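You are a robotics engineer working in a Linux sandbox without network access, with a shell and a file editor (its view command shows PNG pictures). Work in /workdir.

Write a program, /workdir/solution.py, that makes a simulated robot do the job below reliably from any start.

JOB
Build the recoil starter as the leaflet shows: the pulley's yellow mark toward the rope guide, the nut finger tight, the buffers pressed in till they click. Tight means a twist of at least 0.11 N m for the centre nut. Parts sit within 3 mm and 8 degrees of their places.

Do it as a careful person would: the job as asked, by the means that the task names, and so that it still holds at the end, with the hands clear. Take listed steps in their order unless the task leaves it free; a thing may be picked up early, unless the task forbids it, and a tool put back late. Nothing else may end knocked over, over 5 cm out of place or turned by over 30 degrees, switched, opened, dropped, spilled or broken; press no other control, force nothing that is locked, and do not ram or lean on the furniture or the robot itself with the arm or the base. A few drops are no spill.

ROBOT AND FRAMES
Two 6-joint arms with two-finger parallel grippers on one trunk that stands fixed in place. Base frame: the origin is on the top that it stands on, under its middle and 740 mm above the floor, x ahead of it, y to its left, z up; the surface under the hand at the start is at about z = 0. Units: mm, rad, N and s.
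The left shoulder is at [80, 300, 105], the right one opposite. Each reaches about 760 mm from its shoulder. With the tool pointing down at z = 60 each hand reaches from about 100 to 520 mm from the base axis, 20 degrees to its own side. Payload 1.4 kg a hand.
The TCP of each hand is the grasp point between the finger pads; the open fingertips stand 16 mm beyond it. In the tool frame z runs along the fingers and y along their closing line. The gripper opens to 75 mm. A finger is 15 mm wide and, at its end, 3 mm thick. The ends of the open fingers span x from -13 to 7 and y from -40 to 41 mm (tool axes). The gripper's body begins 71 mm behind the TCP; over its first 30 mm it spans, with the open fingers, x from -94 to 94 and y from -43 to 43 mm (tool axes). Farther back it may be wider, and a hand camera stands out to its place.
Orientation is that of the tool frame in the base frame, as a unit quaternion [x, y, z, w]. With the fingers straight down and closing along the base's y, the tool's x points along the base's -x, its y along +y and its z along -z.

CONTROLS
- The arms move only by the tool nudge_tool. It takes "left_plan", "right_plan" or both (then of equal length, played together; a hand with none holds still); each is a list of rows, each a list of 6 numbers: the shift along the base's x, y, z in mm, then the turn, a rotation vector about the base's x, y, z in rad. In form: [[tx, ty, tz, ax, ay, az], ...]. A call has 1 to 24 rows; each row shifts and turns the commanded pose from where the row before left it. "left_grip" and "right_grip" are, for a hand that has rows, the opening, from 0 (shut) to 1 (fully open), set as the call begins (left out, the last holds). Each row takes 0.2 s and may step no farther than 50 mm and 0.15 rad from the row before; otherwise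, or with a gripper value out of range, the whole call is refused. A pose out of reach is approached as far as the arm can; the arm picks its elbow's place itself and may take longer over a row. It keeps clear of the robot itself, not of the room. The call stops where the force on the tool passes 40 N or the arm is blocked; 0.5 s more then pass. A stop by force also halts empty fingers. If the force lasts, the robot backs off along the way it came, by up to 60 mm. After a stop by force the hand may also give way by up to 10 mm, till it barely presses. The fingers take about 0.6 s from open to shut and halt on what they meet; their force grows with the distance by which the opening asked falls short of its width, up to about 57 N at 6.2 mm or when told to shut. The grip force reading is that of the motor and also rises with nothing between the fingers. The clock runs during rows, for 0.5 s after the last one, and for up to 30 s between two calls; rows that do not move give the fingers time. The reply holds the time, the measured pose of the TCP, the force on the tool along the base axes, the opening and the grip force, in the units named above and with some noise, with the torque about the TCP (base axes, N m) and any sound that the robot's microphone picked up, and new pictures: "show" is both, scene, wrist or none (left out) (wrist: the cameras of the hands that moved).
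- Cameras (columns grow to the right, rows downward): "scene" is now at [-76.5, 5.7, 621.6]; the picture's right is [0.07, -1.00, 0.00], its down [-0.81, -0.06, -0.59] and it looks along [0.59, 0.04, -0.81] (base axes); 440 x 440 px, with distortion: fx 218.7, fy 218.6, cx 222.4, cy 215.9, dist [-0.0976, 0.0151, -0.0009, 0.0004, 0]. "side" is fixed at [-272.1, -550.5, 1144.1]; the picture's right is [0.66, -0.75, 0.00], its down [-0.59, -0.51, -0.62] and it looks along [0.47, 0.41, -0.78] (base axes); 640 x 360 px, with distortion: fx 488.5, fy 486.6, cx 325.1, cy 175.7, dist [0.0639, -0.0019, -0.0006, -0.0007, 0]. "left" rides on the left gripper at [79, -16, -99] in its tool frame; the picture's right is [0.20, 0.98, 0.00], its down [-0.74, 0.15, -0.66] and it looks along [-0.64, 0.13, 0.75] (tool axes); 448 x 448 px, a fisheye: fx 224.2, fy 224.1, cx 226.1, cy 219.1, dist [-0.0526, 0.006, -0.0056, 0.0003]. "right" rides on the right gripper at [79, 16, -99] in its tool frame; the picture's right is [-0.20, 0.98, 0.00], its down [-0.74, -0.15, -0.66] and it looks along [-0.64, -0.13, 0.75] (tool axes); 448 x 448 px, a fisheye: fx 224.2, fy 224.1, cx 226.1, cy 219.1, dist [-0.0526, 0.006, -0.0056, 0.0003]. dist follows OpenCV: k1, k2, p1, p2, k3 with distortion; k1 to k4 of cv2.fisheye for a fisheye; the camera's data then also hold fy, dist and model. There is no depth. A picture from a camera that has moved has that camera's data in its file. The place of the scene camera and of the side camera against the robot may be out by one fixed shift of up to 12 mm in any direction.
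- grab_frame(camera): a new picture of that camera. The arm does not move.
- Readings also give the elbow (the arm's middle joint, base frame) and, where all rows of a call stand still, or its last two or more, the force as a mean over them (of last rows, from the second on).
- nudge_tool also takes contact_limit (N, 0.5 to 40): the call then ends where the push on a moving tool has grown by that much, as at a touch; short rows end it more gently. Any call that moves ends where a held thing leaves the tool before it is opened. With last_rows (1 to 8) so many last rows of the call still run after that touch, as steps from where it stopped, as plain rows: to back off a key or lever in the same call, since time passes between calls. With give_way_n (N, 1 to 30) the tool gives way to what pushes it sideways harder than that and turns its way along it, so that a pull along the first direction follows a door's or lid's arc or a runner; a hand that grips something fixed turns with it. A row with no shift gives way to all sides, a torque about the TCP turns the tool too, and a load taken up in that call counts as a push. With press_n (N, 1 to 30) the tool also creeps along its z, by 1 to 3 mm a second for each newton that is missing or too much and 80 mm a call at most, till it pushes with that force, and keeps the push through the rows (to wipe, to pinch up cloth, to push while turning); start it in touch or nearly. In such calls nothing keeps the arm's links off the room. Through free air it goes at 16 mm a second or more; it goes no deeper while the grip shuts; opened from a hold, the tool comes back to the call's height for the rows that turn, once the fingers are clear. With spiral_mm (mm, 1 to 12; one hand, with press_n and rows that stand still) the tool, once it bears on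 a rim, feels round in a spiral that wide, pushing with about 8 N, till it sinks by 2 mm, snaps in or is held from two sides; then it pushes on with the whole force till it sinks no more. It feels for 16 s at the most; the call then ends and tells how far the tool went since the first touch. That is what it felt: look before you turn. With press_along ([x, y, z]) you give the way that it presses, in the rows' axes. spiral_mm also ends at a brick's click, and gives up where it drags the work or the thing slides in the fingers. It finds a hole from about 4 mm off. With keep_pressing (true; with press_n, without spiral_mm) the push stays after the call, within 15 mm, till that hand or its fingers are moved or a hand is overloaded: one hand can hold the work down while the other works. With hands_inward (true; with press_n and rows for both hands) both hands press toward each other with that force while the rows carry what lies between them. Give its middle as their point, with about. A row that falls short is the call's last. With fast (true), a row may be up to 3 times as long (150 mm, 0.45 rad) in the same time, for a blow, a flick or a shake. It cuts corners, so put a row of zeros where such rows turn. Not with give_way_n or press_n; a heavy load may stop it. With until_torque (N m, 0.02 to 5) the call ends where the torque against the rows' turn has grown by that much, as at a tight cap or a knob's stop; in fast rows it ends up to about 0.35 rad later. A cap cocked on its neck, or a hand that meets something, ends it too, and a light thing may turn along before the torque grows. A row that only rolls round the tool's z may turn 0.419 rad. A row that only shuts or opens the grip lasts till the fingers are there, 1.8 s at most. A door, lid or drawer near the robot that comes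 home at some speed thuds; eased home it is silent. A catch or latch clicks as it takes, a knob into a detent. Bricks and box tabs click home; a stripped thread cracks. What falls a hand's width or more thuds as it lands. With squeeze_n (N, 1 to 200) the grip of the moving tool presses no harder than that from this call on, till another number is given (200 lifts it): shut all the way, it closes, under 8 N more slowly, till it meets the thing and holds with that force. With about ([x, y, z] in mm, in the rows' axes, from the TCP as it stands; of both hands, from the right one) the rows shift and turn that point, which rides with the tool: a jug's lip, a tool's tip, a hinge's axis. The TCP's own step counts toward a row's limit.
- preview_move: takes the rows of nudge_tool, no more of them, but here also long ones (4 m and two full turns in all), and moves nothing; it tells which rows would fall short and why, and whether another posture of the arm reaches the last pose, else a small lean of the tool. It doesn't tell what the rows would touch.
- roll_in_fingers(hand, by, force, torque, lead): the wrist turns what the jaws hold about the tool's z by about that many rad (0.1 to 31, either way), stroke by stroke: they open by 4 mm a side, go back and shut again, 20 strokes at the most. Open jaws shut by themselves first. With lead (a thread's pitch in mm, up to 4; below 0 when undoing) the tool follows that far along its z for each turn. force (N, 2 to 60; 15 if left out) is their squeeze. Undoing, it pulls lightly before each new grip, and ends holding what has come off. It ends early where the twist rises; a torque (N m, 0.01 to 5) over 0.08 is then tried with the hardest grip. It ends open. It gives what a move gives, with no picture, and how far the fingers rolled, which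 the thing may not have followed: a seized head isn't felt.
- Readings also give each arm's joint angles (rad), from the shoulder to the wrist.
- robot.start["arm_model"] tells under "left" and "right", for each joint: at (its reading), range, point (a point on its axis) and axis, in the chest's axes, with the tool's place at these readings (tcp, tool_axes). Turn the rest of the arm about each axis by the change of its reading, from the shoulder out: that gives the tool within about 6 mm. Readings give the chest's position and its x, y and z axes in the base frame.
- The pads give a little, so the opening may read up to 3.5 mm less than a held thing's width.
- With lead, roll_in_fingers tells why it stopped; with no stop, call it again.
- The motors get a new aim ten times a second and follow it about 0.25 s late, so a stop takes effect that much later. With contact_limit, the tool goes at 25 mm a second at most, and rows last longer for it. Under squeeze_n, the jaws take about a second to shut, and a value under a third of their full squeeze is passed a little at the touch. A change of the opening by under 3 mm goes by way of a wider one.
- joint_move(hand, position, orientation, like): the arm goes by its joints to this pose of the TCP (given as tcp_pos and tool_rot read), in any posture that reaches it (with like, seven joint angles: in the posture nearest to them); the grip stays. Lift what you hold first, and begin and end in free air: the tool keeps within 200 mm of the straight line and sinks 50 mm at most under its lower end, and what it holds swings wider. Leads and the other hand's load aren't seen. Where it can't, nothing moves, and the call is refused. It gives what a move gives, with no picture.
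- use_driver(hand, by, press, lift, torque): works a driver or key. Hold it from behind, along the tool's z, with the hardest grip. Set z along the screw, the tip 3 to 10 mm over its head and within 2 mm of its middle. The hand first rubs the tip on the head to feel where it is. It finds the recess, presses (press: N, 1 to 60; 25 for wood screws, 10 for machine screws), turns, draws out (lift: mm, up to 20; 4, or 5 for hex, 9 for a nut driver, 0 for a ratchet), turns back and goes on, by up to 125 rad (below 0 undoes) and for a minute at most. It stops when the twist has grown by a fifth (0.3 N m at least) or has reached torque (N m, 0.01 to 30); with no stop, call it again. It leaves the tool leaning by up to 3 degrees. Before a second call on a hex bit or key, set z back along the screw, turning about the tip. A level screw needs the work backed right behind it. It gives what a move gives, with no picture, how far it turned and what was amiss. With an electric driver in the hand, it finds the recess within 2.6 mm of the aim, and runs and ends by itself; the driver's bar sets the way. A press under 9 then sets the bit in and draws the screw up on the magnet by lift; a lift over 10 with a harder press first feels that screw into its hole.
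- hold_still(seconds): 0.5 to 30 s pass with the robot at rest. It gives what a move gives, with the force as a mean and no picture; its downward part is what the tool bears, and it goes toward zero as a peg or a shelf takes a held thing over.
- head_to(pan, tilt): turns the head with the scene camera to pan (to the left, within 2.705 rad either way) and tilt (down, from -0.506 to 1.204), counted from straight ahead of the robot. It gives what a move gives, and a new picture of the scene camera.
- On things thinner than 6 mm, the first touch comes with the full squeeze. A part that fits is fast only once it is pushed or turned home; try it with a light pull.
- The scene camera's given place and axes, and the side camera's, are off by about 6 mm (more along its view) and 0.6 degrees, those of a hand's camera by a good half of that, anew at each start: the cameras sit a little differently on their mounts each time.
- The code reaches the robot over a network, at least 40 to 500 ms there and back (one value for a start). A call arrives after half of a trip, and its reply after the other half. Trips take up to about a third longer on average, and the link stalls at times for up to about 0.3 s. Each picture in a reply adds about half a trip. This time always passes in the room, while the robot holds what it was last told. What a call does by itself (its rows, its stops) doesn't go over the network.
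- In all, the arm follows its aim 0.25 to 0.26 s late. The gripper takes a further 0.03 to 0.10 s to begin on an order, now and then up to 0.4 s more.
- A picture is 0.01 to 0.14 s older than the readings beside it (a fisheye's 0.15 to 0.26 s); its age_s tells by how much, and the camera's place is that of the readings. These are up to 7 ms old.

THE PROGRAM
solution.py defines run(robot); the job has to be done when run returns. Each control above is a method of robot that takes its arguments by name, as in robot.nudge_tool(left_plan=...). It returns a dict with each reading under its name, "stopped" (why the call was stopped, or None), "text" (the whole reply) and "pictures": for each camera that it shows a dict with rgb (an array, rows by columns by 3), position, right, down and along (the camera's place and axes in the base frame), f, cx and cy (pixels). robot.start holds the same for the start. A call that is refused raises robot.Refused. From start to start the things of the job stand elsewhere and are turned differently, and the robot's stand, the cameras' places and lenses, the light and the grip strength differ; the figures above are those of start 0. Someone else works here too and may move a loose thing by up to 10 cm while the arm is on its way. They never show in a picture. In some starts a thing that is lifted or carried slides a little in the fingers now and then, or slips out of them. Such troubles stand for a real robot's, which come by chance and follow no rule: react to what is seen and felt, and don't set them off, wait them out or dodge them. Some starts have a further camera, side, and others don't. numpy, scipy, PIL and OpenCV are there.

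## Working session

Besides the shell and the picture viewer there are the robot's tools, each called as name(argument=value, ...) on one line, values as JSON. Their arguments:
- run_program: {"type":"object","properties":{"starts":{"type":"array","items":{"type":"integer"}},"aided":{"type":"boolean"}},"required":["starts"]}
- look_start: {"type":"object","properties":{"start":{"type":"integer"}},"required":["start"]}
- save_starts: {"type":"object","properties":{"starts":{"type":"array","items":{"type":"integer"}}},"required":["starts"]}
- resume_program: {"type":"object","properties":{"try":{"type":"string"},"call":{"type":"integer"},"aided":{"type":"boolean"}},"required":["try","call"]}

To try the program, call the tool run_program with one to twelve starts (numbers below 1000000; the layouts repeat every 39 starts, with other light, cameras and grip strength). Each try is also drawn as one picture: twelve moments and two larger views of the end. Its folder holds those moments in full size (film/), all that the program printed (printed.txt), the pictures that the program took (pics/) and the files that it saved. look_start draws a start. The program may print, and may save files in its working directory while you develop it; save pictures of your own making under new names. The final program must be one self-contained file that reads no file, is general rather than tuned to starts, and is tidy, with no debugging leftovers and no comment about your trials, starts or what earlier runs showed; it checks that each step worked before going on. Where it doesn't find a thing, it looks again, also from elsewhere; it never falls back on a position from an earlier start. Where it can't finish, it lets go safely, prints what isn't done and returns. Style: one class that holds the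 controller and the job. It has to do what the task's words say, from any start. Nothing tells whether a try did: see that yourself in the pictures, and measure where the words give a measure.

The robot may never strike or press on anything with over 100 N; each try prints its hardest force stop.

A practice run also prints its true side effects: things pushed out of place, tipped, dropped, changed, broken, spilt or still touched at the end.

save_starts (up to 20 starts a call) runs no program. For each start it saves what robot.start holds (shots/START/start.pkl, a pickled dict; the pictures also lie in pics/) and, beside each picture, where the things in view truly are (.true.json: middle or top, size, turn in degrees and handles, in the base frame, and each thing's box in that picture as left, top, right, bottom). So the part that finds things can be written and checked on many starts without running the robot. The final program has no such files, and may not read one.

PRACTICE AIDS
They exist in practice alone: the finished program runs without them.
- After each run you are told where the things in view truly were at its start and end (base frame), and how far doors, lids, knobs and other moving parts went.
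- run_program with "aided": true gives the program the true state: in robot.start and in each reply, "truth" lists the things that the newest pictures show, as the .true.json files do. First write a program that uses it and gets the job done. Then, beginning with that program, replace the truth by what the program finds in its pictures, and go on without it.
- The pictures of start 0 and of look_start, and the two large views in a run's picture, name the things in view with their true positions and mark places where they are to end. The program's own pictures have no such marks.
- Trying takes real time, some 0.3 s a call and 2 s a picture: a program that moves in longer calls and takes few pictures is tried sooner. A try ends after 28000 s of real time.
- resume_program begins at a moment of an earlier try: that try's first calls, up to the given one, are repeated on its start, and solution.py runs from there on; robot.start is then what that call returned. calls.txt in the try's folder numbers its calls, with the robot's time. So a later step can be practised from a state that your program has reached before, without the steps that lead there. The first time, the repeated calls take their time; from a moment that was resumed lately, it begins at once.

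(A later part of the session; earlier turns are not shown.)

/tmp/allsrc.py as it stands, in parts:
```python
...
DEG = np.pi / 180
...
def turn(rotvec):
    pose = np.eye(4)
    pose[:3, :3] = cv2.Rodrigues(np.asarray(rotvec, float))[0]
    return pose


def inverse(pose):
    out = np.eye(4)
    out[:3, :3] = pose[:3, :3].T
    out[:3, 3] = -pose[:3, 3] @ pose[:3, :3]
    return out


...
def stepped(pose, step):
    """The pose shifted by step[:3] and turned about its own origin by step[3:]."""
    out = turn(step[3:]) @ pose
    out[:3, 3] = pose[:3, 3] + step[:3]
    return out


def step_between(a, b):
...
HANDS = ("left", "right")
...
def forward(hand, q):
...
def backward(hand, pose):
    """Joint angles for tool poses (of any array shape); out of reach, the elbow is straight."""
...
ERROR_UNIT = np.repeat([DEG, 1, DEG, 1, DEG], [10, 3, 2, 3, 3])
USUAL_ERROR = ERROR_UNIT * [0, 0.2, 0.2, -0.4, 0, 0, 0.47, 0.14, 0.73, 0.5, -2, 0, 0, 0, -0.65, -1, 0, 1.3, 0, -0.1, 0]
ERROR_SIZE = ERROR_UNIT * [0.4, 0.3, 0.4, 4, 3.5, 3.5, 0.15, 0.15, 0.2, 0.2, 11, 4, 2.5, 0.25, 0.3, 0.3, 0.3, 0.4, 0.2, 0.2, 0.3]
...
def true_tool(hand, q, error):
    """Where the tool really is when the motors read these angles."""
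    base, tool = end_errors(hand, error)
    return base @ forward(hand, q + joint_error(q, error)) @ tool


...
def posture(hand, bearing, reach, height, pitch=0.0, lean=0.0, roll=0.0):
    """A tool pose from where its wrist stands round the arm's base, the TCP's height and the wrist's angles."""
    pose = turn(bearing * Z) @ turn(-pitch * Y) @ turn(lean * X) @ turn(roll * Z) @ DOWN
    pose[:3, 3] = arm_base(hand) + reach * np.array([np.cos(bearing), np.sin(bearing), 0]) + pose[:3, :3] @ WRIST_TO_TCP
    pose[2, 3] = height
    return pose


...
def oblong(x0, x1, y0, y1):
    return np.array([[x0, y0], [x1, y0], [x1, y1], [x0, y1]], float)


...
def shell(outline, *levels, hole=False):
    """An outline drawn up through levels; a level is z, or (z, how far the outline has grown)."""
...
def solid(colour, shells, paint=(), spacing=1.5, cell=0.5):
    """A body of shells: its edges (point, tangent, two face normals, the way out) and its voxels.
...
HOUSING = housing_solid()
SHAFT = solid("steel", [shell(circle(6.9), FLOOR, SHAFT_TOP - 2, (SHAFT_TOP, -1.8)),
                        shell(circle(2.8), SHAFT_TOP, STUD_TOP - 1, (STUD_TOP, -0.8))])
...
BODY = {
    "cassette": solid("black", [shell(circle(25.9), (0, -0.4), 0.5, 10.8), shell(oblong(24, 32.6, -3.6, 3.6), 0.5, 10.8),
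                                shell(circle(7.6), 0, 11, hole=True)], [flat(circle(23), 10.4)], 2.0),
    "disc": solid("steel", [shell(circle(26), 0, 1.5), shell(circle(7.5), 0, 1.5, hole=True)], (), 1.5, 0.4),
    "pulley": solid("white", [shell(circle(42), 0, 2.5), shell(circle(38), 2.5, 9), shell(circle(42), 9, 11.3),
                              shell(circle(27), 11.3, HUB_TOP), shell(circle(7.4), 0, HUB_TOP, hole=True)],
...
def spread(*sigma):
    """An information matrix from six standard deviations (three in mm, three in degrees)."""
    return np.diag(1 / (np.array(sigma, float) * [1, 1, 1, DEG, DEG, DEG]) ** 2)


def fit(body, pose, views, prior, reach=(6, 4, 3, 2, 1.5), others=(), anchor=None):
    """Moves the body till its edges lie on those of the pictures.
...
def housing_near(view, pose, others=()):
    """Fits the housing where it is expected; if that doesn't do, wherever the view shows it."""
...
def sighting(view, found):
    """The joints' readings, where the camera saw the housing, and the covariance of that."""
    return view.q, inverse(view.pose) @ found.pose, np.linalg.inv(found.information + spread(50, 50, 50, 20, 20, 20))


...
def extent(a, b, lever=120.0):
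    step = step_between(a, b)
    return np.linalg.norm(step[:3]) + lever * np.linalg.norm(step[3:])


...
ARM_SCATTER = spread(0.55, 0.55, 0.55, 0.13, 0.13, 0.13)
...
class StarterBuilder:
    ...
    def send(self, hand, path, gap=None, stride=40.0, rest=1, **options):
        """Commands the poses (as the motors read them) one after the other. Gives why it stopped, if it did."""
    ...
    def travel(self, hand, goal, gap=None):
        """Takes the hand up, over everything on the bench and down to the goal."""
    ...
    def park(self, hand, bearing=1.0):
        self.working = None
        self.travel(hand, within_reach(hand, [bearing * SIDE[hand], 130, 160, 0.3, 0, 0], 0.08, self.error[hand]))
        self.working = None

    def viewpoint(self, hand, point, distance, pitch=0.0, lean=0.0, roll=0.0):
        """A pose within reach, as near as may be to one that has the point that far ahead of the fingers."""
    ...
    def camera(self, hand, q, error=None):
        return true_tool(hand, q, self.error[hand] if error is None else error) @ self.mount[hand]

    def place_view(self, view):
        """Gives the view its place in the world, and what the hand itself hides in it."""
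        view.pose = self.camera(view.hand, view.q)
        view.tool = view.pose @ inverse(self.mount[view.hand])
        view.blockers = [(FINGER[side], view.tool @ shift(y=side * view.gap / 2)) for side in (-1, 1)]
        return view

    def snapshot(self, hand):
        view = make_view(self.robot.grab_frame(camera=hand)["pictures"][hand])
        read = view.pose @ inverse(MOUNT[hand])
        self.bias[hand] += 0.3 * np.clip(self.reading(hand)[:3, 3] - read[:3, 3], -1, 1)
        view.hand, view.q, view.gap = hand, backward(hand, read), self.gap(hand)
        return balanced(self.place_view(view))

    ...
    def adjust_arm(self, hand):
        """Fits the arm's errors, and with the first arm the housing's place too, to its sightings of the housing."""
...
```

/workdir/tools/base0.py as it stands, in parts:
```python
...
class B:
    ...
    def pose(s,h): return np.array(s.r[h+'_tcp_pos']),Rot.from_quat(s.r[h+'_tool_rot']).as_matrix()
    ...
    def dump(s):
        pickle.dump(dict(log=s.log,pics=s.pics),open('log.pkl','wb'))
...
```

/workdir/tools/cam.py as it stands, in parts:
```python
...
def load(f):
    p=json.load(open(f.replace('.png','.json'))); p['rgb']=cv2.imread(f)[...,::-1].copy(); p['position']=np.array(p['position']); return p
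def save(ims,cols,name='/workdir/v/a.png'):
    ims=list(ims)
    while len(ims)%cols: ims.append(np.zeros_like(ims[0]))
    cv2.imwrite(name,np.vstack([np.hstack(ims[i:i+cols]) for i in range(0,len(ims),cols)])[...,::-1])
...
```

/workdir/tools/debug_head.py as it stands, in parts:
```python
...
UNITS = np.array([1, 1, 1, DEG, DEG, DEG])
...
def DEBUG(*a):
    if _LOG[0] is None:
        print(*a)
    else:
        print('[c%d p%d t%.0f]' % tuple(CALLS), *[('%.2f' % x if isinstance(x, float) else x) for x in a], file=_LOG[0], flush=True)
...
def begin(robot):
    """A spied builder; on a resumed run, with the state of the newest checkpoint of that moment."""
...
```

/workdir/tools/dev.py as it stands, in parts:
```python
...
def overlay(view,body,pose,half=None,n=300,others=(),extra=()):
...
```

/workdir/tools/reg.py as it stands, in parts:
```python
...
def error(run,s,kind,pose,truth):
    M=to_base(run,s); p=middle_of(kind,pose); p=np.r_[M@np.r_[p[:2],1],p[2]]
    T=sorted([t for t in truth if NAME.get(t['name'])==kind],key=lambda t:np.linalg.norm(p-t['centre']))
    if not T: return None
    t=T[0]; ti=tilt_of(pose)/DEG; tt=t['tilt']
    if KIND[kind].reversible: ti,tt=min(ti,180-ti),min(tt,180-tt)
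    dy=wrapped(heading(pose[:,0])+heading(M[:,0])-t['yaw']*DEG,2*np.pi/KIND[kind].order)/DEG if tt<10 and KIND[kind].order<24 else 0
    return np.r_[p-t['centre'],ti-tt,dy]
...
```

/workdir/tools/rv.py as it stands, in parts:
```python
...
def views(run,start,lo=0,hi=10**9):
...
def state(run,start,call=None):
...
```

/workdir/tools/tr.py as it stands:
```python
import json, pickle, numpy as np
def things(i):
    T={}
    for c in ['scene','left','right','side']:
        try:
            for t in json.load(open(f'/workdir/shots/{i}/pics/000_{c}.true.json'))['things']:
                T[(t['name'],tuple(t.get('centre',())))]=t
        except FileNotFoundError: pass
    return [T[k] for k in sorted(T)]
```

```bash
cd /workdir && cat > v/t.py <<'E'
from reg import *
b=state(34,10,0); V=views(34,10,42,71)+[v for v in views(34,10,244,262) if v.hand=='right']; b.error['right']=USUAL_ERROR+np.eye(21)[3]*10*DEG
for it in range(3):
    F=[housing_near(b.place_view(v),b.housing) for v in V]
    S=[sighting(v,f) for v,f in zip(V,F) if v.call!=53 and f.score>.25]; b.sightings['right']=S[:]; b.adjust_arm('right')
for v,f in zip(V,F):
    if f.score<.2: continue
    T=b.housing@inverse(f.pose)@v.tool; R=forward('right',v.q); print(v.call,'%.2f'%f.score,step_between(R,T)/UNITS,v.q)
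E0=dev.ERROR_SIZE.copy()
for name,idx in (('none',[]),('shift',[10,11,12]),('joints',[0,1,2]),('both',[0,1,2,10,11,12]),('sag',[6,7,8,9,10,11,12]),('tool',[10,11,12,15,16,17,18,19,20]),('all',range(21))):
    dev.ERROR_SIZE[:]=E0; dev.ERROR_SIZE[list(idx)]*=20
    for _ in range(3): b.adjust_arm('right')
    print(name,np.array([extent(b.camera('right',q)@s,b.housing) for q,s,_ in S]).round(1),((b.error['right']-USUAL_ERROR)/ERROR_UNIT).round(1))
E
./py v/t.py | sed 's/  */ /g'
```

```text
42 0.37 [ 8.67 -42.85 -27.99 -10.34 6.51 2.23] [ 1.1 0.75 0.6 1.36 1.56 -0.01]
44 0.35 [ 10.22 -41.94 -21.42 -8.54 5.56 2.12] [ 1.24 0.44 1.23 1.24 1.69 -1.34]
47 0.48 [ 4.6 -40.16 -24.51 -9.24 6.14 2.45] [1.11 0.72 0.73 1.36 1.64 1.68]
49 0.39 [ 12.45 -39.03 -34.73 -9.72 5.05 2.74] [1.19 0.17 1.69 0.49 1.67 0.1 ]
51 0.39 [ -0.75 -37.13 -22.92 -8.35 8.14 2.43] [0.91 0.7 0.87 1.17 1.24 0.43]
53 0.45 [ 25.61 -21.54 22.31 -2.21 2.07 2.47] [ 1.42 0.98 0.39 1.46 2.01 -0.25]
55 0.41 [ 13.43 -39.25 -33.4 -10.28 4.88 2.53] [ 1.25 0.86 0.47 1.39 1.58 -1.53]
58 0.30 [ 9.79 -53.76 -26.13 -6.84 3.38 4.02] [ 1.66 -0.81 2.2 1.31 1.75 2.07]
65 0.30 [ 19.84 -54.4 -19.07 -9.29 0.89 1.9 ] [ 1.72 -0.52 1.99 1.37 1.65 0.28]
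67 0.28 [ 14.45 -60.26 -13.63 -8.25 4.01 3.38] [ 1.51 -0.56 2.01 1.38 1.65 0.29]
69 0.28 [ 0.86 -25.26 -29.98 -2.03 10.19 3.44] [ 0.57 0. 1.6 1.17 1.6 -1.79]
71 0.26 [ 1.1 -21.26 -32.3 -3.1 12.27 2.46] [ 0.54 0.38 1.13 1.26 1.59 -1.82]
246 0.35 [ 2.6 -23.88 -0.29 -3.42 8.93 1.46] [0.59 0.92 0.96 1.21 0.83 1.08]
261 0.35 [ 2.94 -23.49 0.12 -3.1 9.08 1.38] [0.59 0.93 0.98 1.21 0.81 1.1 ]
none [ 9.3 3.1 12.6 5.5 8.2 2.3 18.3 6.9 10.6 6.4 11.7 3.8 3.1] [-1.3 0.2 -0.4 10.1 -3.8 -3.2 1.3 -0.1 -0.4 0.8 25.1 -6.1 -4.8 -0.4 0.3 3. -0.3 0.5 0.3 0.9 0.2]
shift [ 9.6 2.7 13.3 5.1 8.3 2.7 17.5 6.2 10.1 6.5 11.9 4.3 3.5] [-1.3 0.1 -0.6 10.4 -3.8 -3.2 1.4 -0.1 -0.5 0.8 25.3 -6.1 -7.5 -0.3 0.3 3. -0.4 0.4 0.3 1. 0.3]
joints [ 8.9 3.1 12.4 4.8 8. 2. 21.3 9.3 11.1 5.7 10.9 3.6 2.8] [-1.4 1.7 -1.8 10.7 -3.7 -3.3 0.6 -0.1 -0.4 0.6 23. -7.3 -3.8 -0.1 0.3 3.7 -0.3 0.5 0.4 0.7 0.2]
both [ 9.3 2.5 13.1 4.3 8.1 2.7 19.9 8.2 10.4 5.5 11.1 4. 3.2] [-1.4 1.3 -1.8 10.9 -3.7 -3.3 0.8 -0.1 -0.5 0.7 23.4 -7. -7. -0.1 0.3 3.7 -0.3 0.4 0.4 0.8 0.2]
sag [10.2 4. 16.3 4.9 7.6 3.2 11.2 4.5 8.1 7.4 11.7 4. 3.2] [ -1.4 -0.4 -0.7 11.4 -4.1 -3.3 2.1 1. -1.7 2.1 26.6 -3.5 -11.7 -0. -0. 3.3 -0.4 0.4 0.3 1.4 0.3]
tool [ 9.3 2.8 15.1 4.8 8. 3.3 13.7 5.9 8.4 6.6 11.7 4.5 3.6] [-1.5 -0. -0.7 10.6 -4.1 -1.2 1.7 -0. -0.2 1.8 25. -5.8 -5.3 -0.1 0.2 3.1 -2.3 4.5 0.4 1.2 -1.9]
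all [ 9.7 4. 18.1 3.6 7.3 4.7 7.1 5.3 5.9 9.7 11.7 2.9 2. ] [ -1.8 -0.7 -1.8 12.5 -4.5 -3.8 2.4 2.9 -1.9 3.4 26. -3.1 -10.3 -0.2 -0.2 3.2 -0.7 6.5 0.4 1.6 0.5]
```

```bash
cd /workdir && head -5 v/t.py > v/t2.py && cat >> v/t2.py <<'E'
PL=solid('pale',[shell(oblong(-87.5,87.5,-71.5,71.5),0,18)],(),4,2)
ex=lambda f:[(SHAFT,f.pose),(PL,f.pose)]+[(BODY[t.kind],f.pose@inverse(b.housing)@t.pose) for t in b.things if t.pose is not None]
Image.fromarray(np.hstack([overlay(V[k],SHAFT,F[k].pose,half=150,n=500,extra=ex(F[k])) for k in (0,5,2)])).save('v/a.png')
print([ (v.focal,v.centre) for v in V[:1]])
E
./py v/t2.py; ls runs/034_start10/film; grep -h age runs/034_start10/pics/*right*.json | head -0; python3 -c "
import json,glob
for f in sorted(glob.glob('/workdir/runs/034_start10/pics/*right.json'))[:7]: d=json.load(open(f)); print(f[-14:],d.get('age_s'),d['position'])"
```

```text
[(array([224.2, 224.1]), array([226.1, 219.1]))]
00_0s.png
01_28s.png
02_54s.png
03_90s.png
04_117s.png
05_147s.png
06_217s.png
07_275s.png
08_347s.png
09_467s.png
10_588s.png
11_716s.png
000_right.json 0.244 [329.5, -279.6, 222.5]
055_right.json 0.261 [215.9, 39.6, 232.8]
058_right.json 0.248 [296.2, 9.7, 245.9]
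062_right.json 0.245 [182.0, 204.2, 263.8]
064_right.json 0.238 [163.3, 17.5, 167.6]
067_right.json 0.239 [226.9, 54.8, 220.7]
069_right.json 0.228 [161.6, 78.3, 199.4]
```

View /workdir/v/a.png

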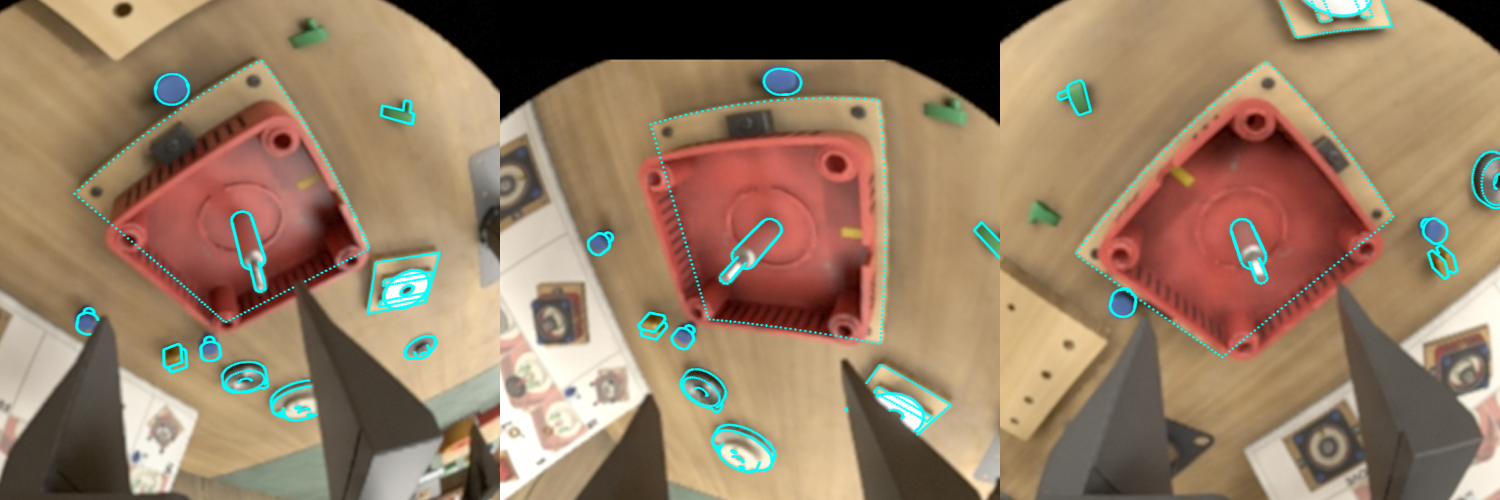

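```bash
cd /workdir && ./py -c "
import pickle,numpy as np
o=[]
for s in range(40):
    S=pickle.load(open(f'shots/{s}/start.pkl','rb'))
    for h in ('left','right'):
        q=S[h+'_joint angles']; d=np.degrees(np.pi-q[1]-q[3]-q[4]); p=S[h+'_tcp_pos']
        o.append('%d%s:%.0f/%.0f'%(s,h[0],d,p[2]))
print(*o)"
cat > mains/sweep.py <<'E'
def run(robot):
    R, b, resumed = begin(robot)
    for hand in HANDS: b.park(hand, 0); b.park(hand)
    A = np.array([65, 340, 190, 35, 0, 0.]); U = np.array([DEG, 1, 1, DEG, DEG, DEG])
    b.travel('right', posture('right', *A * U)); b.snapshot('right')
    for k, values in ((3, (50, 35, 20, 10, 0, 20, 35)), (4, (25, 0, -15, -30, 0)), (5, (50, 100, 0, -50, -100, 0)), (1, (250, 340, 420, 460, 480, 492, 460, 340)), (0, (50, 80, 65))):
        for x in values:
            a = A.copy(); a[k] = x
            if k == 1 and x > 450: a[2] = 165
            b.send('right', [posture('right', *a * U)], rest=3); b.snapshot('right')
    for a in ([81, 440, 150, 17, -25, 14], [81, 480, 150, 17, -25, 14], [81, 492, 148, 17, -25, 14], [81, 492, 148, 17, -25, 14], [81, 492, 148, 17, 0, 14]):
        b.send('right', [posture('right', *a * U)], rest=3); b.snapshot('right')
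E
./build mains/sweep.py
```

```text
0l:-1/121 0r:-2/123 1l:-1/114 1r:-2/121 2l:-1/109 2r:-2/119 3l:-0/122 3r:-2/122 4l:-2/113 4r:-2/120 5l:-1/113 5r:-2/120 6l:-2/114 6r:-2/121 7l:-1/114 7r:-2/122 8l:-1/114 8r:-2/120 9l:-1/114 9r:-2/120 10l:-1/106 10r:5/130 11l:-1/115 11r:-2/121 12l:-2/113 12r:-2/120 13l:-1/114 13r:-2/121 14l:-1/117 14r:-2/122 15l:-1/108 15r:-2/121 16l:-1/130 16r:-1/128 17l:-1/107 17r:-2/121 18l:-1/114 18r:-2/120 19l:-1/115 19r:-2/122 20l:-1/114 20r:-2/121 21l:-1/116 21r:-2/123 22l:-2/114 22r:-2/121 23l:-1/111 23r:-2/118 24l:-1/114 24r:-2/122 25l:-1/116 25r:-2/121 26l:-1/119 26r:-1/126 27l:-1/116 27r:-2/120 28l:-1/112 28r:-2/119 29l:-1/113 29r:-2/120 30l:-1/114 30r:-2/121 31l:-1/118 31r:-2/124 32l:-1/114 32r:-2/120 33l:-2/114 33r:-2/120 34l:-1/110 34r:-2/118 35l:-1/114 35r:-2/120 36l:-1/112 36r:-2/119 37l:-1/114 37r:-2/120 38l:-1/115 38r:-2/122 39l:-1/120 39r:-2/123
2070 solution.py
```

run_program(starts=[10], aided=true)

```text
start 10: the program ran to its end; ended at 87 s after 75 calls; force stops 0; side effects: none; picture: runs/036_start10/film.png
truly, at the start (base frame, mm): spring cassette middle [405.0, 342.0, 6.0], turned 111.0 degrees; spring cover disc middle [198.0, 302.0, 19.0], turned -113.0 degrees; rope pulley middle [377.0, 446.0, 13.0], turned 97.0 degrees; pawl middle [148.0, 132.0, 4.0], turned 146.0 degrees; pawl middle [182.0, 52.0, 4.0], turned 178.0 degrees; friction bush middle [137.0, -30.0, 5.0], turned 73.0 degrees; pawl retainer middle [195.0, 458.0, 6.0], turned -25.0 degrees; rope guide middle [436.0, 247.0, 9.0], turned -8.0 degrees; air baffle middle [398.0, -117.0, 8.0], turned -82.0 degrees; centre nut middle [316.0, -131.0, 6.0], turned 111.0 degrees; corner buffer middle [62.0, -118.0, 11.0],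 turned -158.0 degrees; corner buffer middle [396.0, 251.0, 11.0], turned 162.0 degrees; corner buffer middle [455.0, 144.0, 11.0], turned 124.0 degrees; corner buffer middle [270.0, 39.0, 11.0], turned -135.0 degrees; base gasket middle [400.0, -360.0, 19.0], turned -90.0 degrees; gasket board middle [400.0, -405.0, 9.0], turned -90.0 degrees
truly, at the end (base frame, mm): spring cassette middle [405.0, 342.0, 6.0], turned 111.0 degrees; spring cover disc middle [198.0, 302.0, 19.0], turned -113.0 degrees; rope pulley middle [377.0, 446.0, 13.0], turned 97.0 degrees; pawl middle [148.0, 132.0, 4.0], turned 146.0 degrees; pawl middle [182.0, 52.0, 4.0], turned 178.0 degrees; friction bush middle [137.0, -30.0, 5.0], turned 73.0 degrees; pawl retainer middle [195.0, 458.0, 6.0], turned -25.0 degrees; rope guide middle [436.0, 247.0, 9.0], turned -8.0 degrees; air baffle middle [398.0, -117.0, 8.0], turned -82.0 degrees; centre nut middle [316.0, -131.0, 6.0], turned 111.0 degrees; corner buffer middle [62.0, -118.0, 11.0], turned -158.0 degrees; corner buffer middle [396.0, 251.0, 11.0], turned 162.0 degrees; corner buffer middle [455.0, 144.0, 11.0], turned 124.0 degrees; corner buffer middle [270.0, 39.0, 11.0], turned -135.0 degrees; shim board middle [198.0, 302.0, 9.0], turned -113.0 degrees; starter parts board middle [225.0, -85.0, 12.0], turned -90.0 degrees
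```

```bash
cd /workdir && cat > v/t.py <<'E'
from reg import *
b=state(34,10,0); V=views(36,10); b.error['right']=USUAL_ERROR+np.eye(21)[3]*7*DEG+np.eye(21)[10]*20
F=[housing_near(b.place_view(v),b.housing) for v in V]
pickle.dump([(v.call,v.q,b.housing@inverse(f.pose)@v.tool,sighting(v,f)) for v,f in zip(V,F) if f.score>.27],open('v/sw.pkl','wb'))
for v,f in zip(V,F):
    T=b.housing@inverse(f.pose)@v.tool; R=forward('right',v.q); B=turn(-v.q[0]*Z); print(v.call,'%.2f'%f.score,(step_between(B@R,B@T)/UNITS).round(1),v.q)
E
./py v/t.py | sed 's/  */ /g'
```

```text
7 0.37 [-34.7 -26.1 -27.4 2.2 9.4 2.8] [1.13 0.12 1.5 0.91 1.56 0. ]
9 0.39 [-28.2 -24.7 -37.1 0.8 10.5 2.8] [ 1.13 0.05 1.72 0.5 1.57 -0.01]
11 0.36 [-34. -25.8 -27.2 2.2 9.6 2.7] [1.13 0.11 1.52 0.9 1.57 0. ]
13 0.33 [-37. -26.9 -17.4 3.2 9. 2.7] [ 1.13 0.19 1.34 1.25 1.56 -0. ]
15 0.34 [-36. -28.3 -13.1 3.3 8.3 2.4] [ 1.13 0.25 1.25 1.42 1.56 -0. ]
17 0.34 [-34.7 -30.8 -13.5 3. 8.3 2.5] [ 1.13 0.27 1.24 1.42 1.57 -0. ]
19 0.35 [-37.1 -26.9 -21.3 2.8 9.2 2.6] [ 1.13 0.17 1.41 1.13 1.58 -0. ]
21 0.38 [-32.7 -25.5 -31. 1.6 9.9 2.7] [ 1.13 0.09 1.6 0.75 1.58 -0.01]
23 0.36 [-30.6 -25. -26.3 1.5 9.4 2.6] [1.13 0.07 1.65 0.69 1.14 0.04]
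25 0.37 [-32.4 -24.4 -30.7 1.7 9.6 2.9] [ 1.13 0.08 1.6 0.76 1.56 -0. ]
27 0.39 [-31. -25.4 -33.4 2. 9.8 2.9] [ 1.13 0.08 1.63 0.74 1.83 -0.02]
29 0.35 [-26.1 -26.6 -33. 1.9 10.7 3. ] [ 1.14 0.08 1.68 0.68 2.09 -0.04]
31 0.38 [-32.6 -25. -31.5 1.7 9.6 2.9] [ 1.13 0.08 1.61 0.74 1.57 -0.01]
33 0.39 [-30.2 -23.6 -34. 2.3 9.1 3.1] [ 1.1 0.11 1.6 0.76 1.48 -0.9 ]
35 0.33 [-28. -24.4 -28.3 2.3 10.6 3.1] [ 1.09 0.16 1.57 0.82 1.45 -1.78]
37 0.36 [-31.8 -23.6 -30.7 1.6 10. 3. ] [ 1.14 0.09 1.59 0.76 1.57 -0.01]
39 0.36 [-32.2 -25.1 -30.6 1.3 11.2 2.7] [1.17 0.11 1.59 0.77 1.66 0.89]
41 0.46 [-31.6 -24. -34.9 1.1 11.4 2.5] [1.18 0.16 1.57 0.81 1.69 1.78]
43 0.37 [-32.2 -24.4 -31.1 1.5 10. 2.8] [1.13 0.09 1.6 0.75 1.57 0. ]
45 0.34 [-34.8 -23.9 -31.1 2.2 9.3 2.9] [ 1.14 -0.24 1.91 0.78 1.58 0.01]
47 0.36 [-32.5 -25.2 -31. 1.5 9.8 2.8] [ 1.14 0.09 1.59 0.75 1.57 -0.01]
49 0.38 [-29.6 -25.5 -31.3 1.1 10.9 2.7] [ 1.13 0.41 1.18 0.84 1.56 -0.01]
51 0.40 [-29.8 -26.4 -32.3 1.2 10.9 2.9] [ 1.13 0.56 1.05 0.82 1.56 -0.01]
53 0.45 [-30.2 -26.6 -32.8 1.1 10.8 2.8] [ 1.13 0.69 0.86 0.89 1.56 -0.01]
55 0.47 [-30.9 -26. -33.4 1.1 10.8 2.9] [ 1.13 0.77 0.7 0.95 1.57 -0. ]
57 0.39 [-30.4 -24.3 -32.3 1. 11.1 2.9] [1.14 0.58 1.03 0.82 1.57 0. ]
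59 0.36 [-31. -23. -30.5 1.2 10.5 2.8] [1.13 0.08 1.6 0.76 1.58 0. ]
61 0.35 [-20.8 -26.3 -30.4 2.6 10.6 4.5] [0.88 0.08 1.61 0.75 1.57 0. ]
63 0.34 [-42.7 -24.8 -31.5 1.5 9.5 2.8] [ 1.39 0.09 1.6 0.75 1.57 -0.01]
65 0.37 [-32.7 -24.4 -31.2 1.7 9.6 2.9] [ 1.14 0.08 1.62 0.74 1.57 -0.01]
67 0.37 [-38.3 -26.1 -21.8 2. 11.7 2.5] [ 1.4 0.55 1.1 1.09 1.98 -0.29]
69 0.39 [-38.1 -26.9 -22.3 2.2 11.8 2.6] [ 1.4 0.77 0.75 1.22 1.97 -0.3 ]
71 0.41 [-37.8 -27.1 -22.2 2.2 11.9 2.6] [ 1.4 0.89 0.52 1.33 1.97 -0.3 ]
73 0.41 [-37.9 -27.1 -22.1 2.3 11.8 2.6] [ 1.4 0.89 0.52 1.33 1.97 -0.3 ]
75 0.43 [-41.6 -26.4 -22.1 2.2 12.5 2.6] [ 1.4 1.01 0.24 1.48 1.71 -0.27]
```

```bash
cd /workdir && cat > v/t.py <<'E'
from reg import *
from scipy.optimize import least_squares
b=state(34,10,0); D=pickle.load(open('v/sw.pkl','rb')); S=[d[3] for d in D]; h='right'
W=[np.linalg.cholesky(np.linalg.inv(2*c+np.linalg.inv(ARM_SCATTER))).T for _,_,c in S]
def solve(name,wide=(),mount=0,extra=None,n=0):
    sz=ERROR_SIZE.copy(); sz[list(wide)]*=20
    def cam(q,x):
        e=USUAL_ERROR+x[:21]*sz
        if extra: q=extra(q,x[27:])
        return true_tool(h,q,e)@stepped(b.mount[h],x[21:27]*mount*UNITS*[5,5,5,2,2,2])
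    f=lambda x:np.concatenate([x]+[w@step_between(cam(q,x)@s,b.housing) for w,(q,s,_) in zip(W,S)])
    r=least_squares(f,np.zeros(27+n),max_nfev=12); E=np.array([step_between(cam(q,r.x)@s,b.housing)/UNITS for q,s,_ in S])
    print(name,'cost %.0f'%r.cost,E.std(0),(r.x[:21]*sz/ERROR_UNIT).round(1),(r.x[21:27]*mount*[5,5,5,2,2,2]).round(1),r.x[27:]); return E
E=solve('base'); print(E[::3].round(1)); solve('mount',mount=1); solve('wide',range(21))
E
./py v/t.py | sed 's/  */ /g'
```

```text
base cost 276 [1.24 1.11 1.18 0.74 0.28 0.34] [ -0.3 0.2 0.2 10.5 -3.7 -1.6 0.4 0.1 0.2 -0.1 36.4 -4.8 -10.3 0.4 -0.1 0.6 0.2 -0.1 0.3 -0.4 -0.1] [0. 0. 0. 0. 0. 0.] []
[[ 0.3 0.5 -0.1 0.8 0.2 -0. ]
 [-1.1 0.7 -0.5 1.1 0.4 0.5]
 [-0. -0.3 -0.8 0.9 0.2 0.2]
 [-0.4 1.3 -0.2 0.6 0. -0.1]
 [ 0. 0.9 -0.1 0.6 0. -0.1]
 [-1.2 1.3 -0.9 0.1 0.1 -0. ]
 [-0.2 0.5 -0.8 0.2 0. -0.1]
 [ 1.3 -0.3 -0.2 -0.6 -0.1 -0.2]
 [ 0.6 -0.5 0.1 -0.3 -0.2 -0.1]
 [-1.4 -0.9 0.7 0.2 1.2 1.4]
 [-0.9 -0.6 -0.1 -0.8 -0.3 0.1]
 [-0.6 -0.6 1.3 -0.8 -0.1 0.2]]
mount cost 266 [1.26 1.12 1.17 0.75 0.3 0.34] [-0.3 0.2 0.3 10.5 -3.8 -1.3 0.3 0. 0.1 -0.1 37. -4.3 -8.9 0.4 -0. 0. 0. 0. 0. -0. -0. ] [ 2.5 0.4 0.7 0.4 -0.6 -0.4] []
wide cost 234 [1.36 1.05 1.18 0.71 0.27 0.33] [ -0.3 0.9 -0.6 11.5 -3.8 -1.4 0.6 1. -0.1 0.1 37.5 -3.2 -16.5 1.5 -0.5 0.2 0.3 -0.8 0.4 -0.3 -0.3] [0. 0. 0. 0. 0. 0.] []
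```

```bash
cd /workdir && cat > v/t2.py <<'E'
from reg import *
b=state(34,10,0); b.error['right']=USUAL_ERROR+ERROR_UNIT*[-0.3,0.2,0.2,10.5,-3.7,-1.6,0.4,0.1,0.2,-0.1,36.4,-4.8,-10.3,0.4,-0.1,0.6,0.2,-0.1,0.3,-0.4,-0.1]
for V in (views(36,10)[::3],views(34,10,42,58)):
  for v in V:
    f=housing_near(b.place_view(v),b.housing)
    g=max((fit(HOUSING,stepped(f.pose,np.random.randn(6)*UNITS*1.5),[v],spread(9,9,9,5,5,5),(5,4,3,2,2,1.5,1.5)) for _ in range(12)),key=lambda f:f.merit)
    print(v.call,'%.2f'%f.score,(step_between(b.housing,f.pose)/UNITS).round(1),'%.2f'%g.score,(step_between(b.housing,g.pose)/UNITS).round(1))
V=views(36,10); ims=[]
for k in (0,17):
    v=b.place_view(V[k]); f=housing_near(v,b.housing); ims.append(overlay(v,HOUSING,f.pose,n=700))
Image.fromarray(np.hstack(ims)).save('v/a.png')
E
./py v/t2.py | sed 's/  */ /g'
```

```text
7 0.36 [-0.7 -0.8 -0. -0.3 0. 0.1] 0.37 [-0.6 -1.2 -0.5 -0.9 -0.1 0.1]
13 0.33 [ 0.9 -1.4 -0.4 -1.2 -0.4 -0.4] 0.33 [ 0.9 -1.4 -0.4 -1.2 -0.3 -0.4]
19 0.34 [-0.2 -0.3 -0.1 -1.1 -0.2 -0.1] 0.35 [-0.2 -0.3 -0.1 -1.1 -0.2 -0.1]
25 0.37 [ 0.2 -1.6 -0.4 -0.3 0. 0.2] 0.37 [ 0.2 -1.9 -0.6 -0.6 -0. 0.1]
31 0.37 [-0.3 -1.5 -0.5 -0.6 0. 0.2] 0.38 [-0.2 -1.7 -0.7 -0.9 -0. 0.2]
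37 0.36 [ 1. -1.9 0.1 -0.2 -0. 0.1] 0.37 [ 1.4 -1.9 -1. -1. -0.4 -0. ]
43 0.36 [-0. -1. 0.2 -0.2 0.1 0.2] 0.36 [-0.1 -0.9 0.4 0.1 0.2 0.2]
49 0.38 [-1.5 -0.4 -0.6 0.4 0.1 0.3] 0.38 [-1.5 -0.4 -0.6 0.4 0.1 0.3]
55 0.47 [-0.8 -0.2 -0.8 0.1 0.2 0.1] 0.47 [-0.8 -0.2 -0.8 0.1 0.3 0.1]
61 0.35 [ 1.1 0.3 -1.6 -0.4 -1.2 -1.4] 0.35 [ 1.2 0.3 -1.6 -0.4 -1.2 -1.4]
67 0.37 [ 0.9 -0.2 -0.6 0.5 0.2 -0.1] 0.37 [ 0.9 -0. -0.6 0.7 0.2 -0. ]
73 0.41 [ 0.5 -0.1 -1.9 0.5 0.1 -0.2] 0.42 [ 0.6 -0.1 -2. 0.6 0. -0.2]
42 0.37 [-2.2 7.6 9.3 2.1 0.3 0. ] 0.37 [-2.2 7.6 9.3 2. 0.3 0. ]
44 0.35 [ 0.5 -2.2 0. -2.5 0.7 -0.3] 0.34 [ 0.1 -1.7 0.3 -1.6 1.1 -0.2]
47 0.48 [ 0.1 -0.5 0.9 0.1 0.8 -0.4] 0.48 [ 0.1 -0.5 1. 0.1 0.9 -0.5]
49 0.39 [-0.6 -0.1 -0.3 0.1 -0.1 0.4] 0.39 [-0.6 -0.1 -0.2 0.2 -0.1 0.4]
51 0.40 [ 4.9 6.4 9.7 1.9 -0.4 -0.5] 0.40 [ 4.9 6.4 9.7 1.8 -0.4 -0.5]
53 0.45 [ -9.7 -45.7 -40.5 -8.6 2.1 -0.2] 0.46 [ -9.7 -45.7 -40.4 -8.6 2.1 -0.2]
55 0.41 [-3.8 1.3 2.5 1.1 1.4 -0.1] 0.42 [-3.8 1.3 2.6 1.1 1.4 -0.1]
58 0.30 [ 31.8 -12.4 -15.5 -4.1 -2.6 -1.4] 0.30 [ 32.2 -11.9 -15.9 -4.1 -2.6 -1.5]
```

View /workdir/v/a.png

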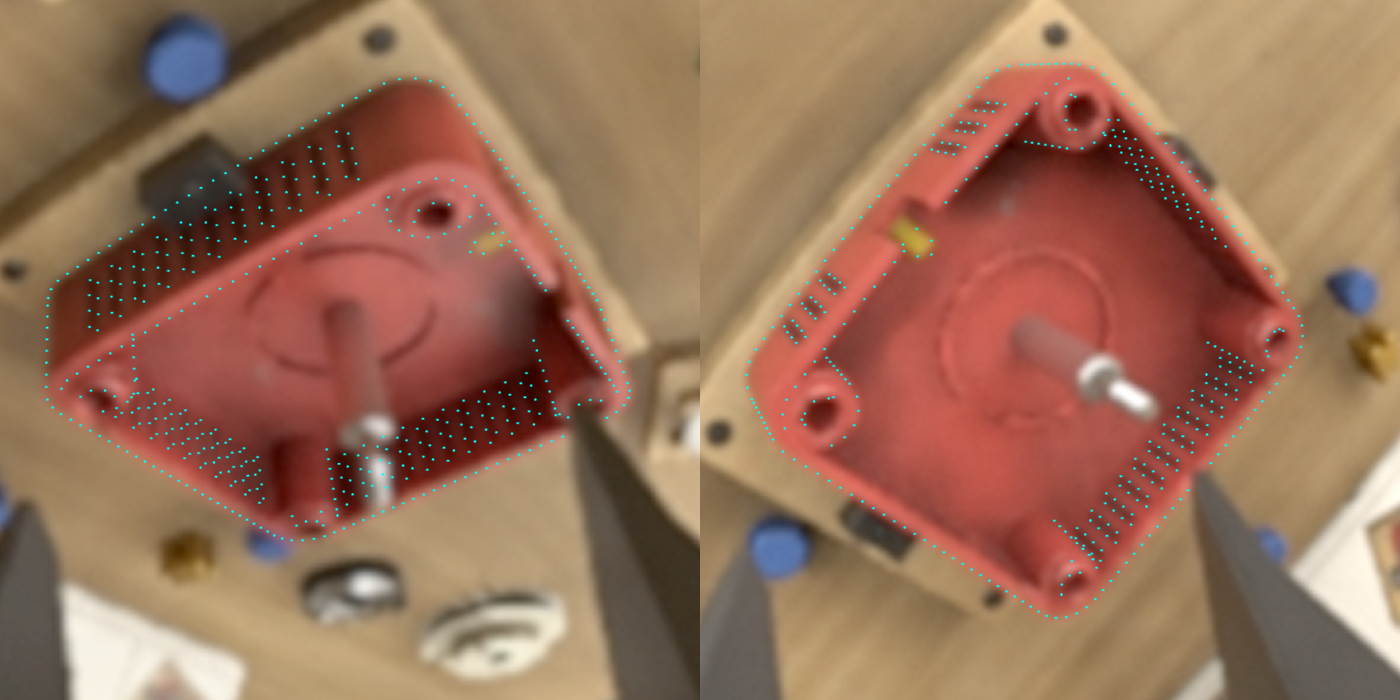

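```bash
cd /workdir && cat > mains/sweep.py <<'E'
def run(robot):
    R, b, resumed = begin(robot)
    def show(): DEBUG('  at', b.reply['time_s'], b.reply['right_tcp_pos'], b.reply['right_wrist_force'], b.reply['right_joint angles'])
    for _ in range(3): b.send('right', []); show()
    for hand in HANDS: b.park(hand, 0); b.park(hand)
    for distance, *angles in ((150, 15, 0, 0), (125, 35, 0, 0), (125, 12, 22, -20), (125, 12, -22, 20), (105, 0, 0, 100)):
        b.travel('right', b.viewpoint('right', np.array([281, 142, 22.]), distance, *np.array(angles) * DEG))
        DEBUG('cmd', b.command['right'][:3, 3], backward('right', b.command['right'])); show()
        b.snapshot('right')
        for _ in range(3): b.send('right', []); show()
        b.snapshot('right')
E
./build mains/sweep.py
```

```text
2069 solution.py
```

run_program(starts=[10], aided=true)

```text
start 10: the program ran to its end; ended at 48 s after 38 calls; force stops 0; side effects: none; picture: runs/037_start10/film.png
truly, at the start (base frame, mm): spring cassette middle [405.0, 342.0, 6.0], turned 111.0 degrees; spring cover disc middle [198.0, 302.0, 19.0], turned -113.0 degrees; rope pulley middle [377.0, 446.0, 13.0], turned 97.0 degrees; pawl middle [148.0, 132.0, 4.0], turned 146.0 degrees; pawl middle [182.0, 52.0, 4.0], turned 178.0 degrees; friction bush middle [137.0, -30.0, 5.0], turned 73.0 degrees; pawl retainer middle [195.0, 458.0, 6.0], turned -25.0 degrees; rope guide middle [436.0, 247.0, 9.0], turned -8.0 degrees; air baffle middle [398.0, -117.0, 8.0], turned -82.0 degrees; centre nut middle [316.0, -131.0, 6.0], turned 111.0 degrees; corner buffer middle [62.0, -118.0, 11.0], turned -158.0 degrees; corner buffer middle [396.0, 251.0, 11.0], turned 162.0 degrees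; corner buffer middle [455.0, 144.0, 11.0], turned 124.0 degrees; corner buffer middle [270.0, 39.0, 11.0], turned -135.0 degrees; base gasket middle [400.0, -360.0, 19.0], turned -90.0 degrees; gasket board middle [400.0, -405.0, 9.0], turned -90.0 degrees
truly, at the end (base frame, mm): spring cassette middle [405.0, 342.0, 6.0], turned 111.0 degrees; spring cover disc middle [198.0, 302.0, 19.0], turned -113.0 degrees; rope pulley middle [377.0, 446.0, 13.0], turned 97.0 degrees; pawl middle [148.0, 132.0, 4.0], turned 146.0 degrees; pawl middle [182.0, 52.0, 4.0], turned 178.0 degrees; friction bush middle [137.0, -30.0, 5.0], turned 73.0 degrees; pawl retainer middle [195.0, 458.0, 6.0], turned -25.0 degrees; rope guide middle [436.0, 247.0, 9.0], turned -8.0 degrees; air baffle middle [398.0, -117.0, 8.0], turned -82.0 degrees; centre nut middle [316.0, -131.0, 6.0], turned 111.0 degrees; corner buffer middle [62.0, -118.0, 11.0], turned -158.0 degrees; corner buffer middle [396.0, 251.0, 11.0], turned 162.0 degrees; corner buffer middle [455.0, 144.0, 11.0], turned 124.0 degrees; corner buffer middle [317.0, 19.0, 11.0], turned -144.0 degrees; shim board middle [198.0, 302.0, 9.0], turned -113.0 degrees; starter parts board middle [225.0, -85.0, 12.0], turned -90.0 degrees
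```

```bash
cd /workdir && ./lg 37 10; cat > v/t2.py <<'E'
from reg import *
b=state(34,10,0); b.error['right']=USUAL_ERROR+ERROR_UNIT*[-0.3,0.2,0.2,10.5,-3.7,-1.6,0.4,0.1,0.2,-0.1,36.4,-4.8,-10.3,0.4,-0.1,0.6,0.2,-0.1,0.3,-0.4,-0.1]
for v in views(37,10):
    f=housing_near(b.place_view(v),b.housing); print(v.call,'%.2f'%f.score,(step_between(b.housing,f.pose)/UNITS).round(1),v.q)
E
./py v/t2.py | sed 's/  */ /g'
```

```text
[c1] at 0.80 [417.1,-295.9,130.4] [-0.2,0,0.5] [0.009,0.421,0,1.279,1.347,1.567,0.007]
[c2] at 1.50 [417.1,-295.9,130.4] [0.3,0.6,0.2] [0.009,0.421,0,1.279,1.347,1.567,0.007]
[c3] at 2.30 [417.1,-295.9,130.4] [-1.1,0.5,-0.4] [0.009,0.421,0,1.279,1.347,1.567,0.007]
[c9] cmd [275.8 125.7 173.4] [ 1.1 0.71 0.66 1.35 1.56 -0.01]
[c9] at 24.10 [275.8,125.7,173.4] [0,-1.2,-0.7] [1.098,0.714,0,0.661,1.354,1.56,-0.005]
[c11] at 25.00 [275.8,125.7,173.5] [0,-1.5,-1.4] [1.098,0.714,0,0.661,1.354,1.56,-0.005]
[c12] at 25.80 [275.8,125.7,173.5] [-1,-1.7,-0.3] [1.098,0.714,0,0.661,1.354,1.56,-0.005]
[c13] at 26.50 [275.8,125.7,173.4] [-1.4,0.4,-2.3] [1.098,0.714,0,0.661,1.354,1.56,-0.005]
[c15] cmd [243.12 60.4 121.47] [ 1.1 0.19 1.67 0.76 1.56 -0. ]
[c15] at 28.60 [242.9,60,121.3] [-0.2,0.9,0.1] [1.098,0.19,0,1.67,0.757,1.562,-0.003]
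[c17] at 29.40 [242.9,60,121.2] [0.3,0.3,0.6] [1.098,0.19,0,1.67,0.757,1.562,-0.003]
[c18] at 30.20 [242.9,60,121.2] [0.1,1.7,0.2] [1.098,0.19,0,1.67,0.757,1.562,-0.003]
[c19] at 30.90 [242.9,60,121.2] [-0.3,0.1,-0.6] [1.098,0.19,0,1.67,0.757,1.562,-0.003]
[c21] cmd [315.99 111.58 139.31] [0.85 0.77 0.78 1.27 1.17 0.34]
[c21] at 33.60 [315.6,111,138.9] [-3.1,-3.4,-3.1] [0.85,0.761,0,0.787,1.265,1.168,0.342]
[c23] at 34.40 [316.1,111.5,138.8] [-3.9,-2.6,-3] [0.852,0.763,0,0.784,1.265,1.168,0.342]
[c24] at 35.20 [316.1,111.6,138.8] [-3,-3,-3.4] [0.85,0.764,0,0.784,1.265,1.168,0.342]
[c25] at 36.00 [316.2,111.6,138.9] [-2.3,-2.8,-2.8] [0.85,0.764,0,0.784,1.265,1.168,0.342]
[c27] cmd [218.09 112.3 137.59] [ 1.39 0.79 0.75 1.48 2.01 -0.22]
[c27] at 39.40 [217.4,111.6,136.9] [0.5,2.7,0.3] [1.388,0.778,0,0.759,1.477,2.011,-0.223]
[c29] at 40.20 [217.7,112.4,139.1] [0.4,3.6,-0.2] [1.386,0.778,0,0.749,1.48,2.011,-0.223]
[c30] at 41.00 [217.5,111.4,137.4] [0.6,2.5,1.3] [1.386,0.778,0,0.757,1.48,2.011,-0.223]
[c31] at 41.80 [217.5,111.4,137.4] [0.4,2.1,1.7] [1.386,0.778,0,0.757,1.48,2.011,-0.223]
[c33] cmd [281.76 136.43 128.86] [ 1.19 0.71 0.87 1.39 1.58 -1.76]
[c33] at 45.20 [281.2,135.6,128.1] [-1.3,-0.8,-0.7] [1.194,0.703,0,0.881,1.381,1.583,-1.759]
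[c35] at 46.10 [281.2,135.4,128.3] [-0.6,1.3,0.1] [1.194,0.703,0,0.883,1.382,1.583,-1.759]
[c36] at 46.80 [281.2,135.4,128.3] [-0.4,0.7,-0.6] [1.194,0.703,0,0.883,1.382,1.583,-1.759]
[c37] at 47.60 [281.2,135.4,128.3] [0.1,0.4,0.1] [1.194,0.703,0,0.883,1.382,1.583,-1.759]
10 0.35 [-5.3 -0.3 0.7 0.6 1. -0.1] [ 1.1 0.72 0.65 1.36 1.56 -0.01]
14 0.36 [-5.3 -0.3 0.8 0.6 1. -0.1] [ 1.1 0.72 0.65 1.36 1.56 -0.01]
16 0.39 [ 0.6 -0.2 1.2 0.6 0.3 0. ] [ 1.1 0.19 1.66 0.76 1.56 -0. ]
20 0.39 [ 0.6 -0.2 1.1 0.6 0.3 0. ] [ 1.1 0.19 1.67 0.76 1.56 -0. ]
22 0.39 [10.8 15.2 22.3 3.5 -1.1 -0.8] [0.85 0.77 0.77 1.27 1.17 0.34]
26 0.39 [-2.3 2.9 6.3 0.8 1.4 -0.4] [0.85 0.77 0.77 1.27 1.17 0.34]
28 0.36 [-11.3 -33.7 -30.7 -5.5 2.2 -0.3] [ 1.39 0.79 0.74 1.48 2.01 -0.22]
32 0.33 [-1.1 -1.8 -0.6 0.5 0.4 -0.3] [ 1.39 0.78 0.74 1.49 2.01 -0.22]
34 0.39 [ 0.7 -1.1 0.2 0.3 0.9 -0.6] [ 1.19 0.71 0.87 1.39 1.58 -1.76]
38 0.40 [ 0.7 -1.2 0.3 0.2 0.9 -0.5] [ 1.19 0.71 0.87 1.39 1.58 -1.76]
```

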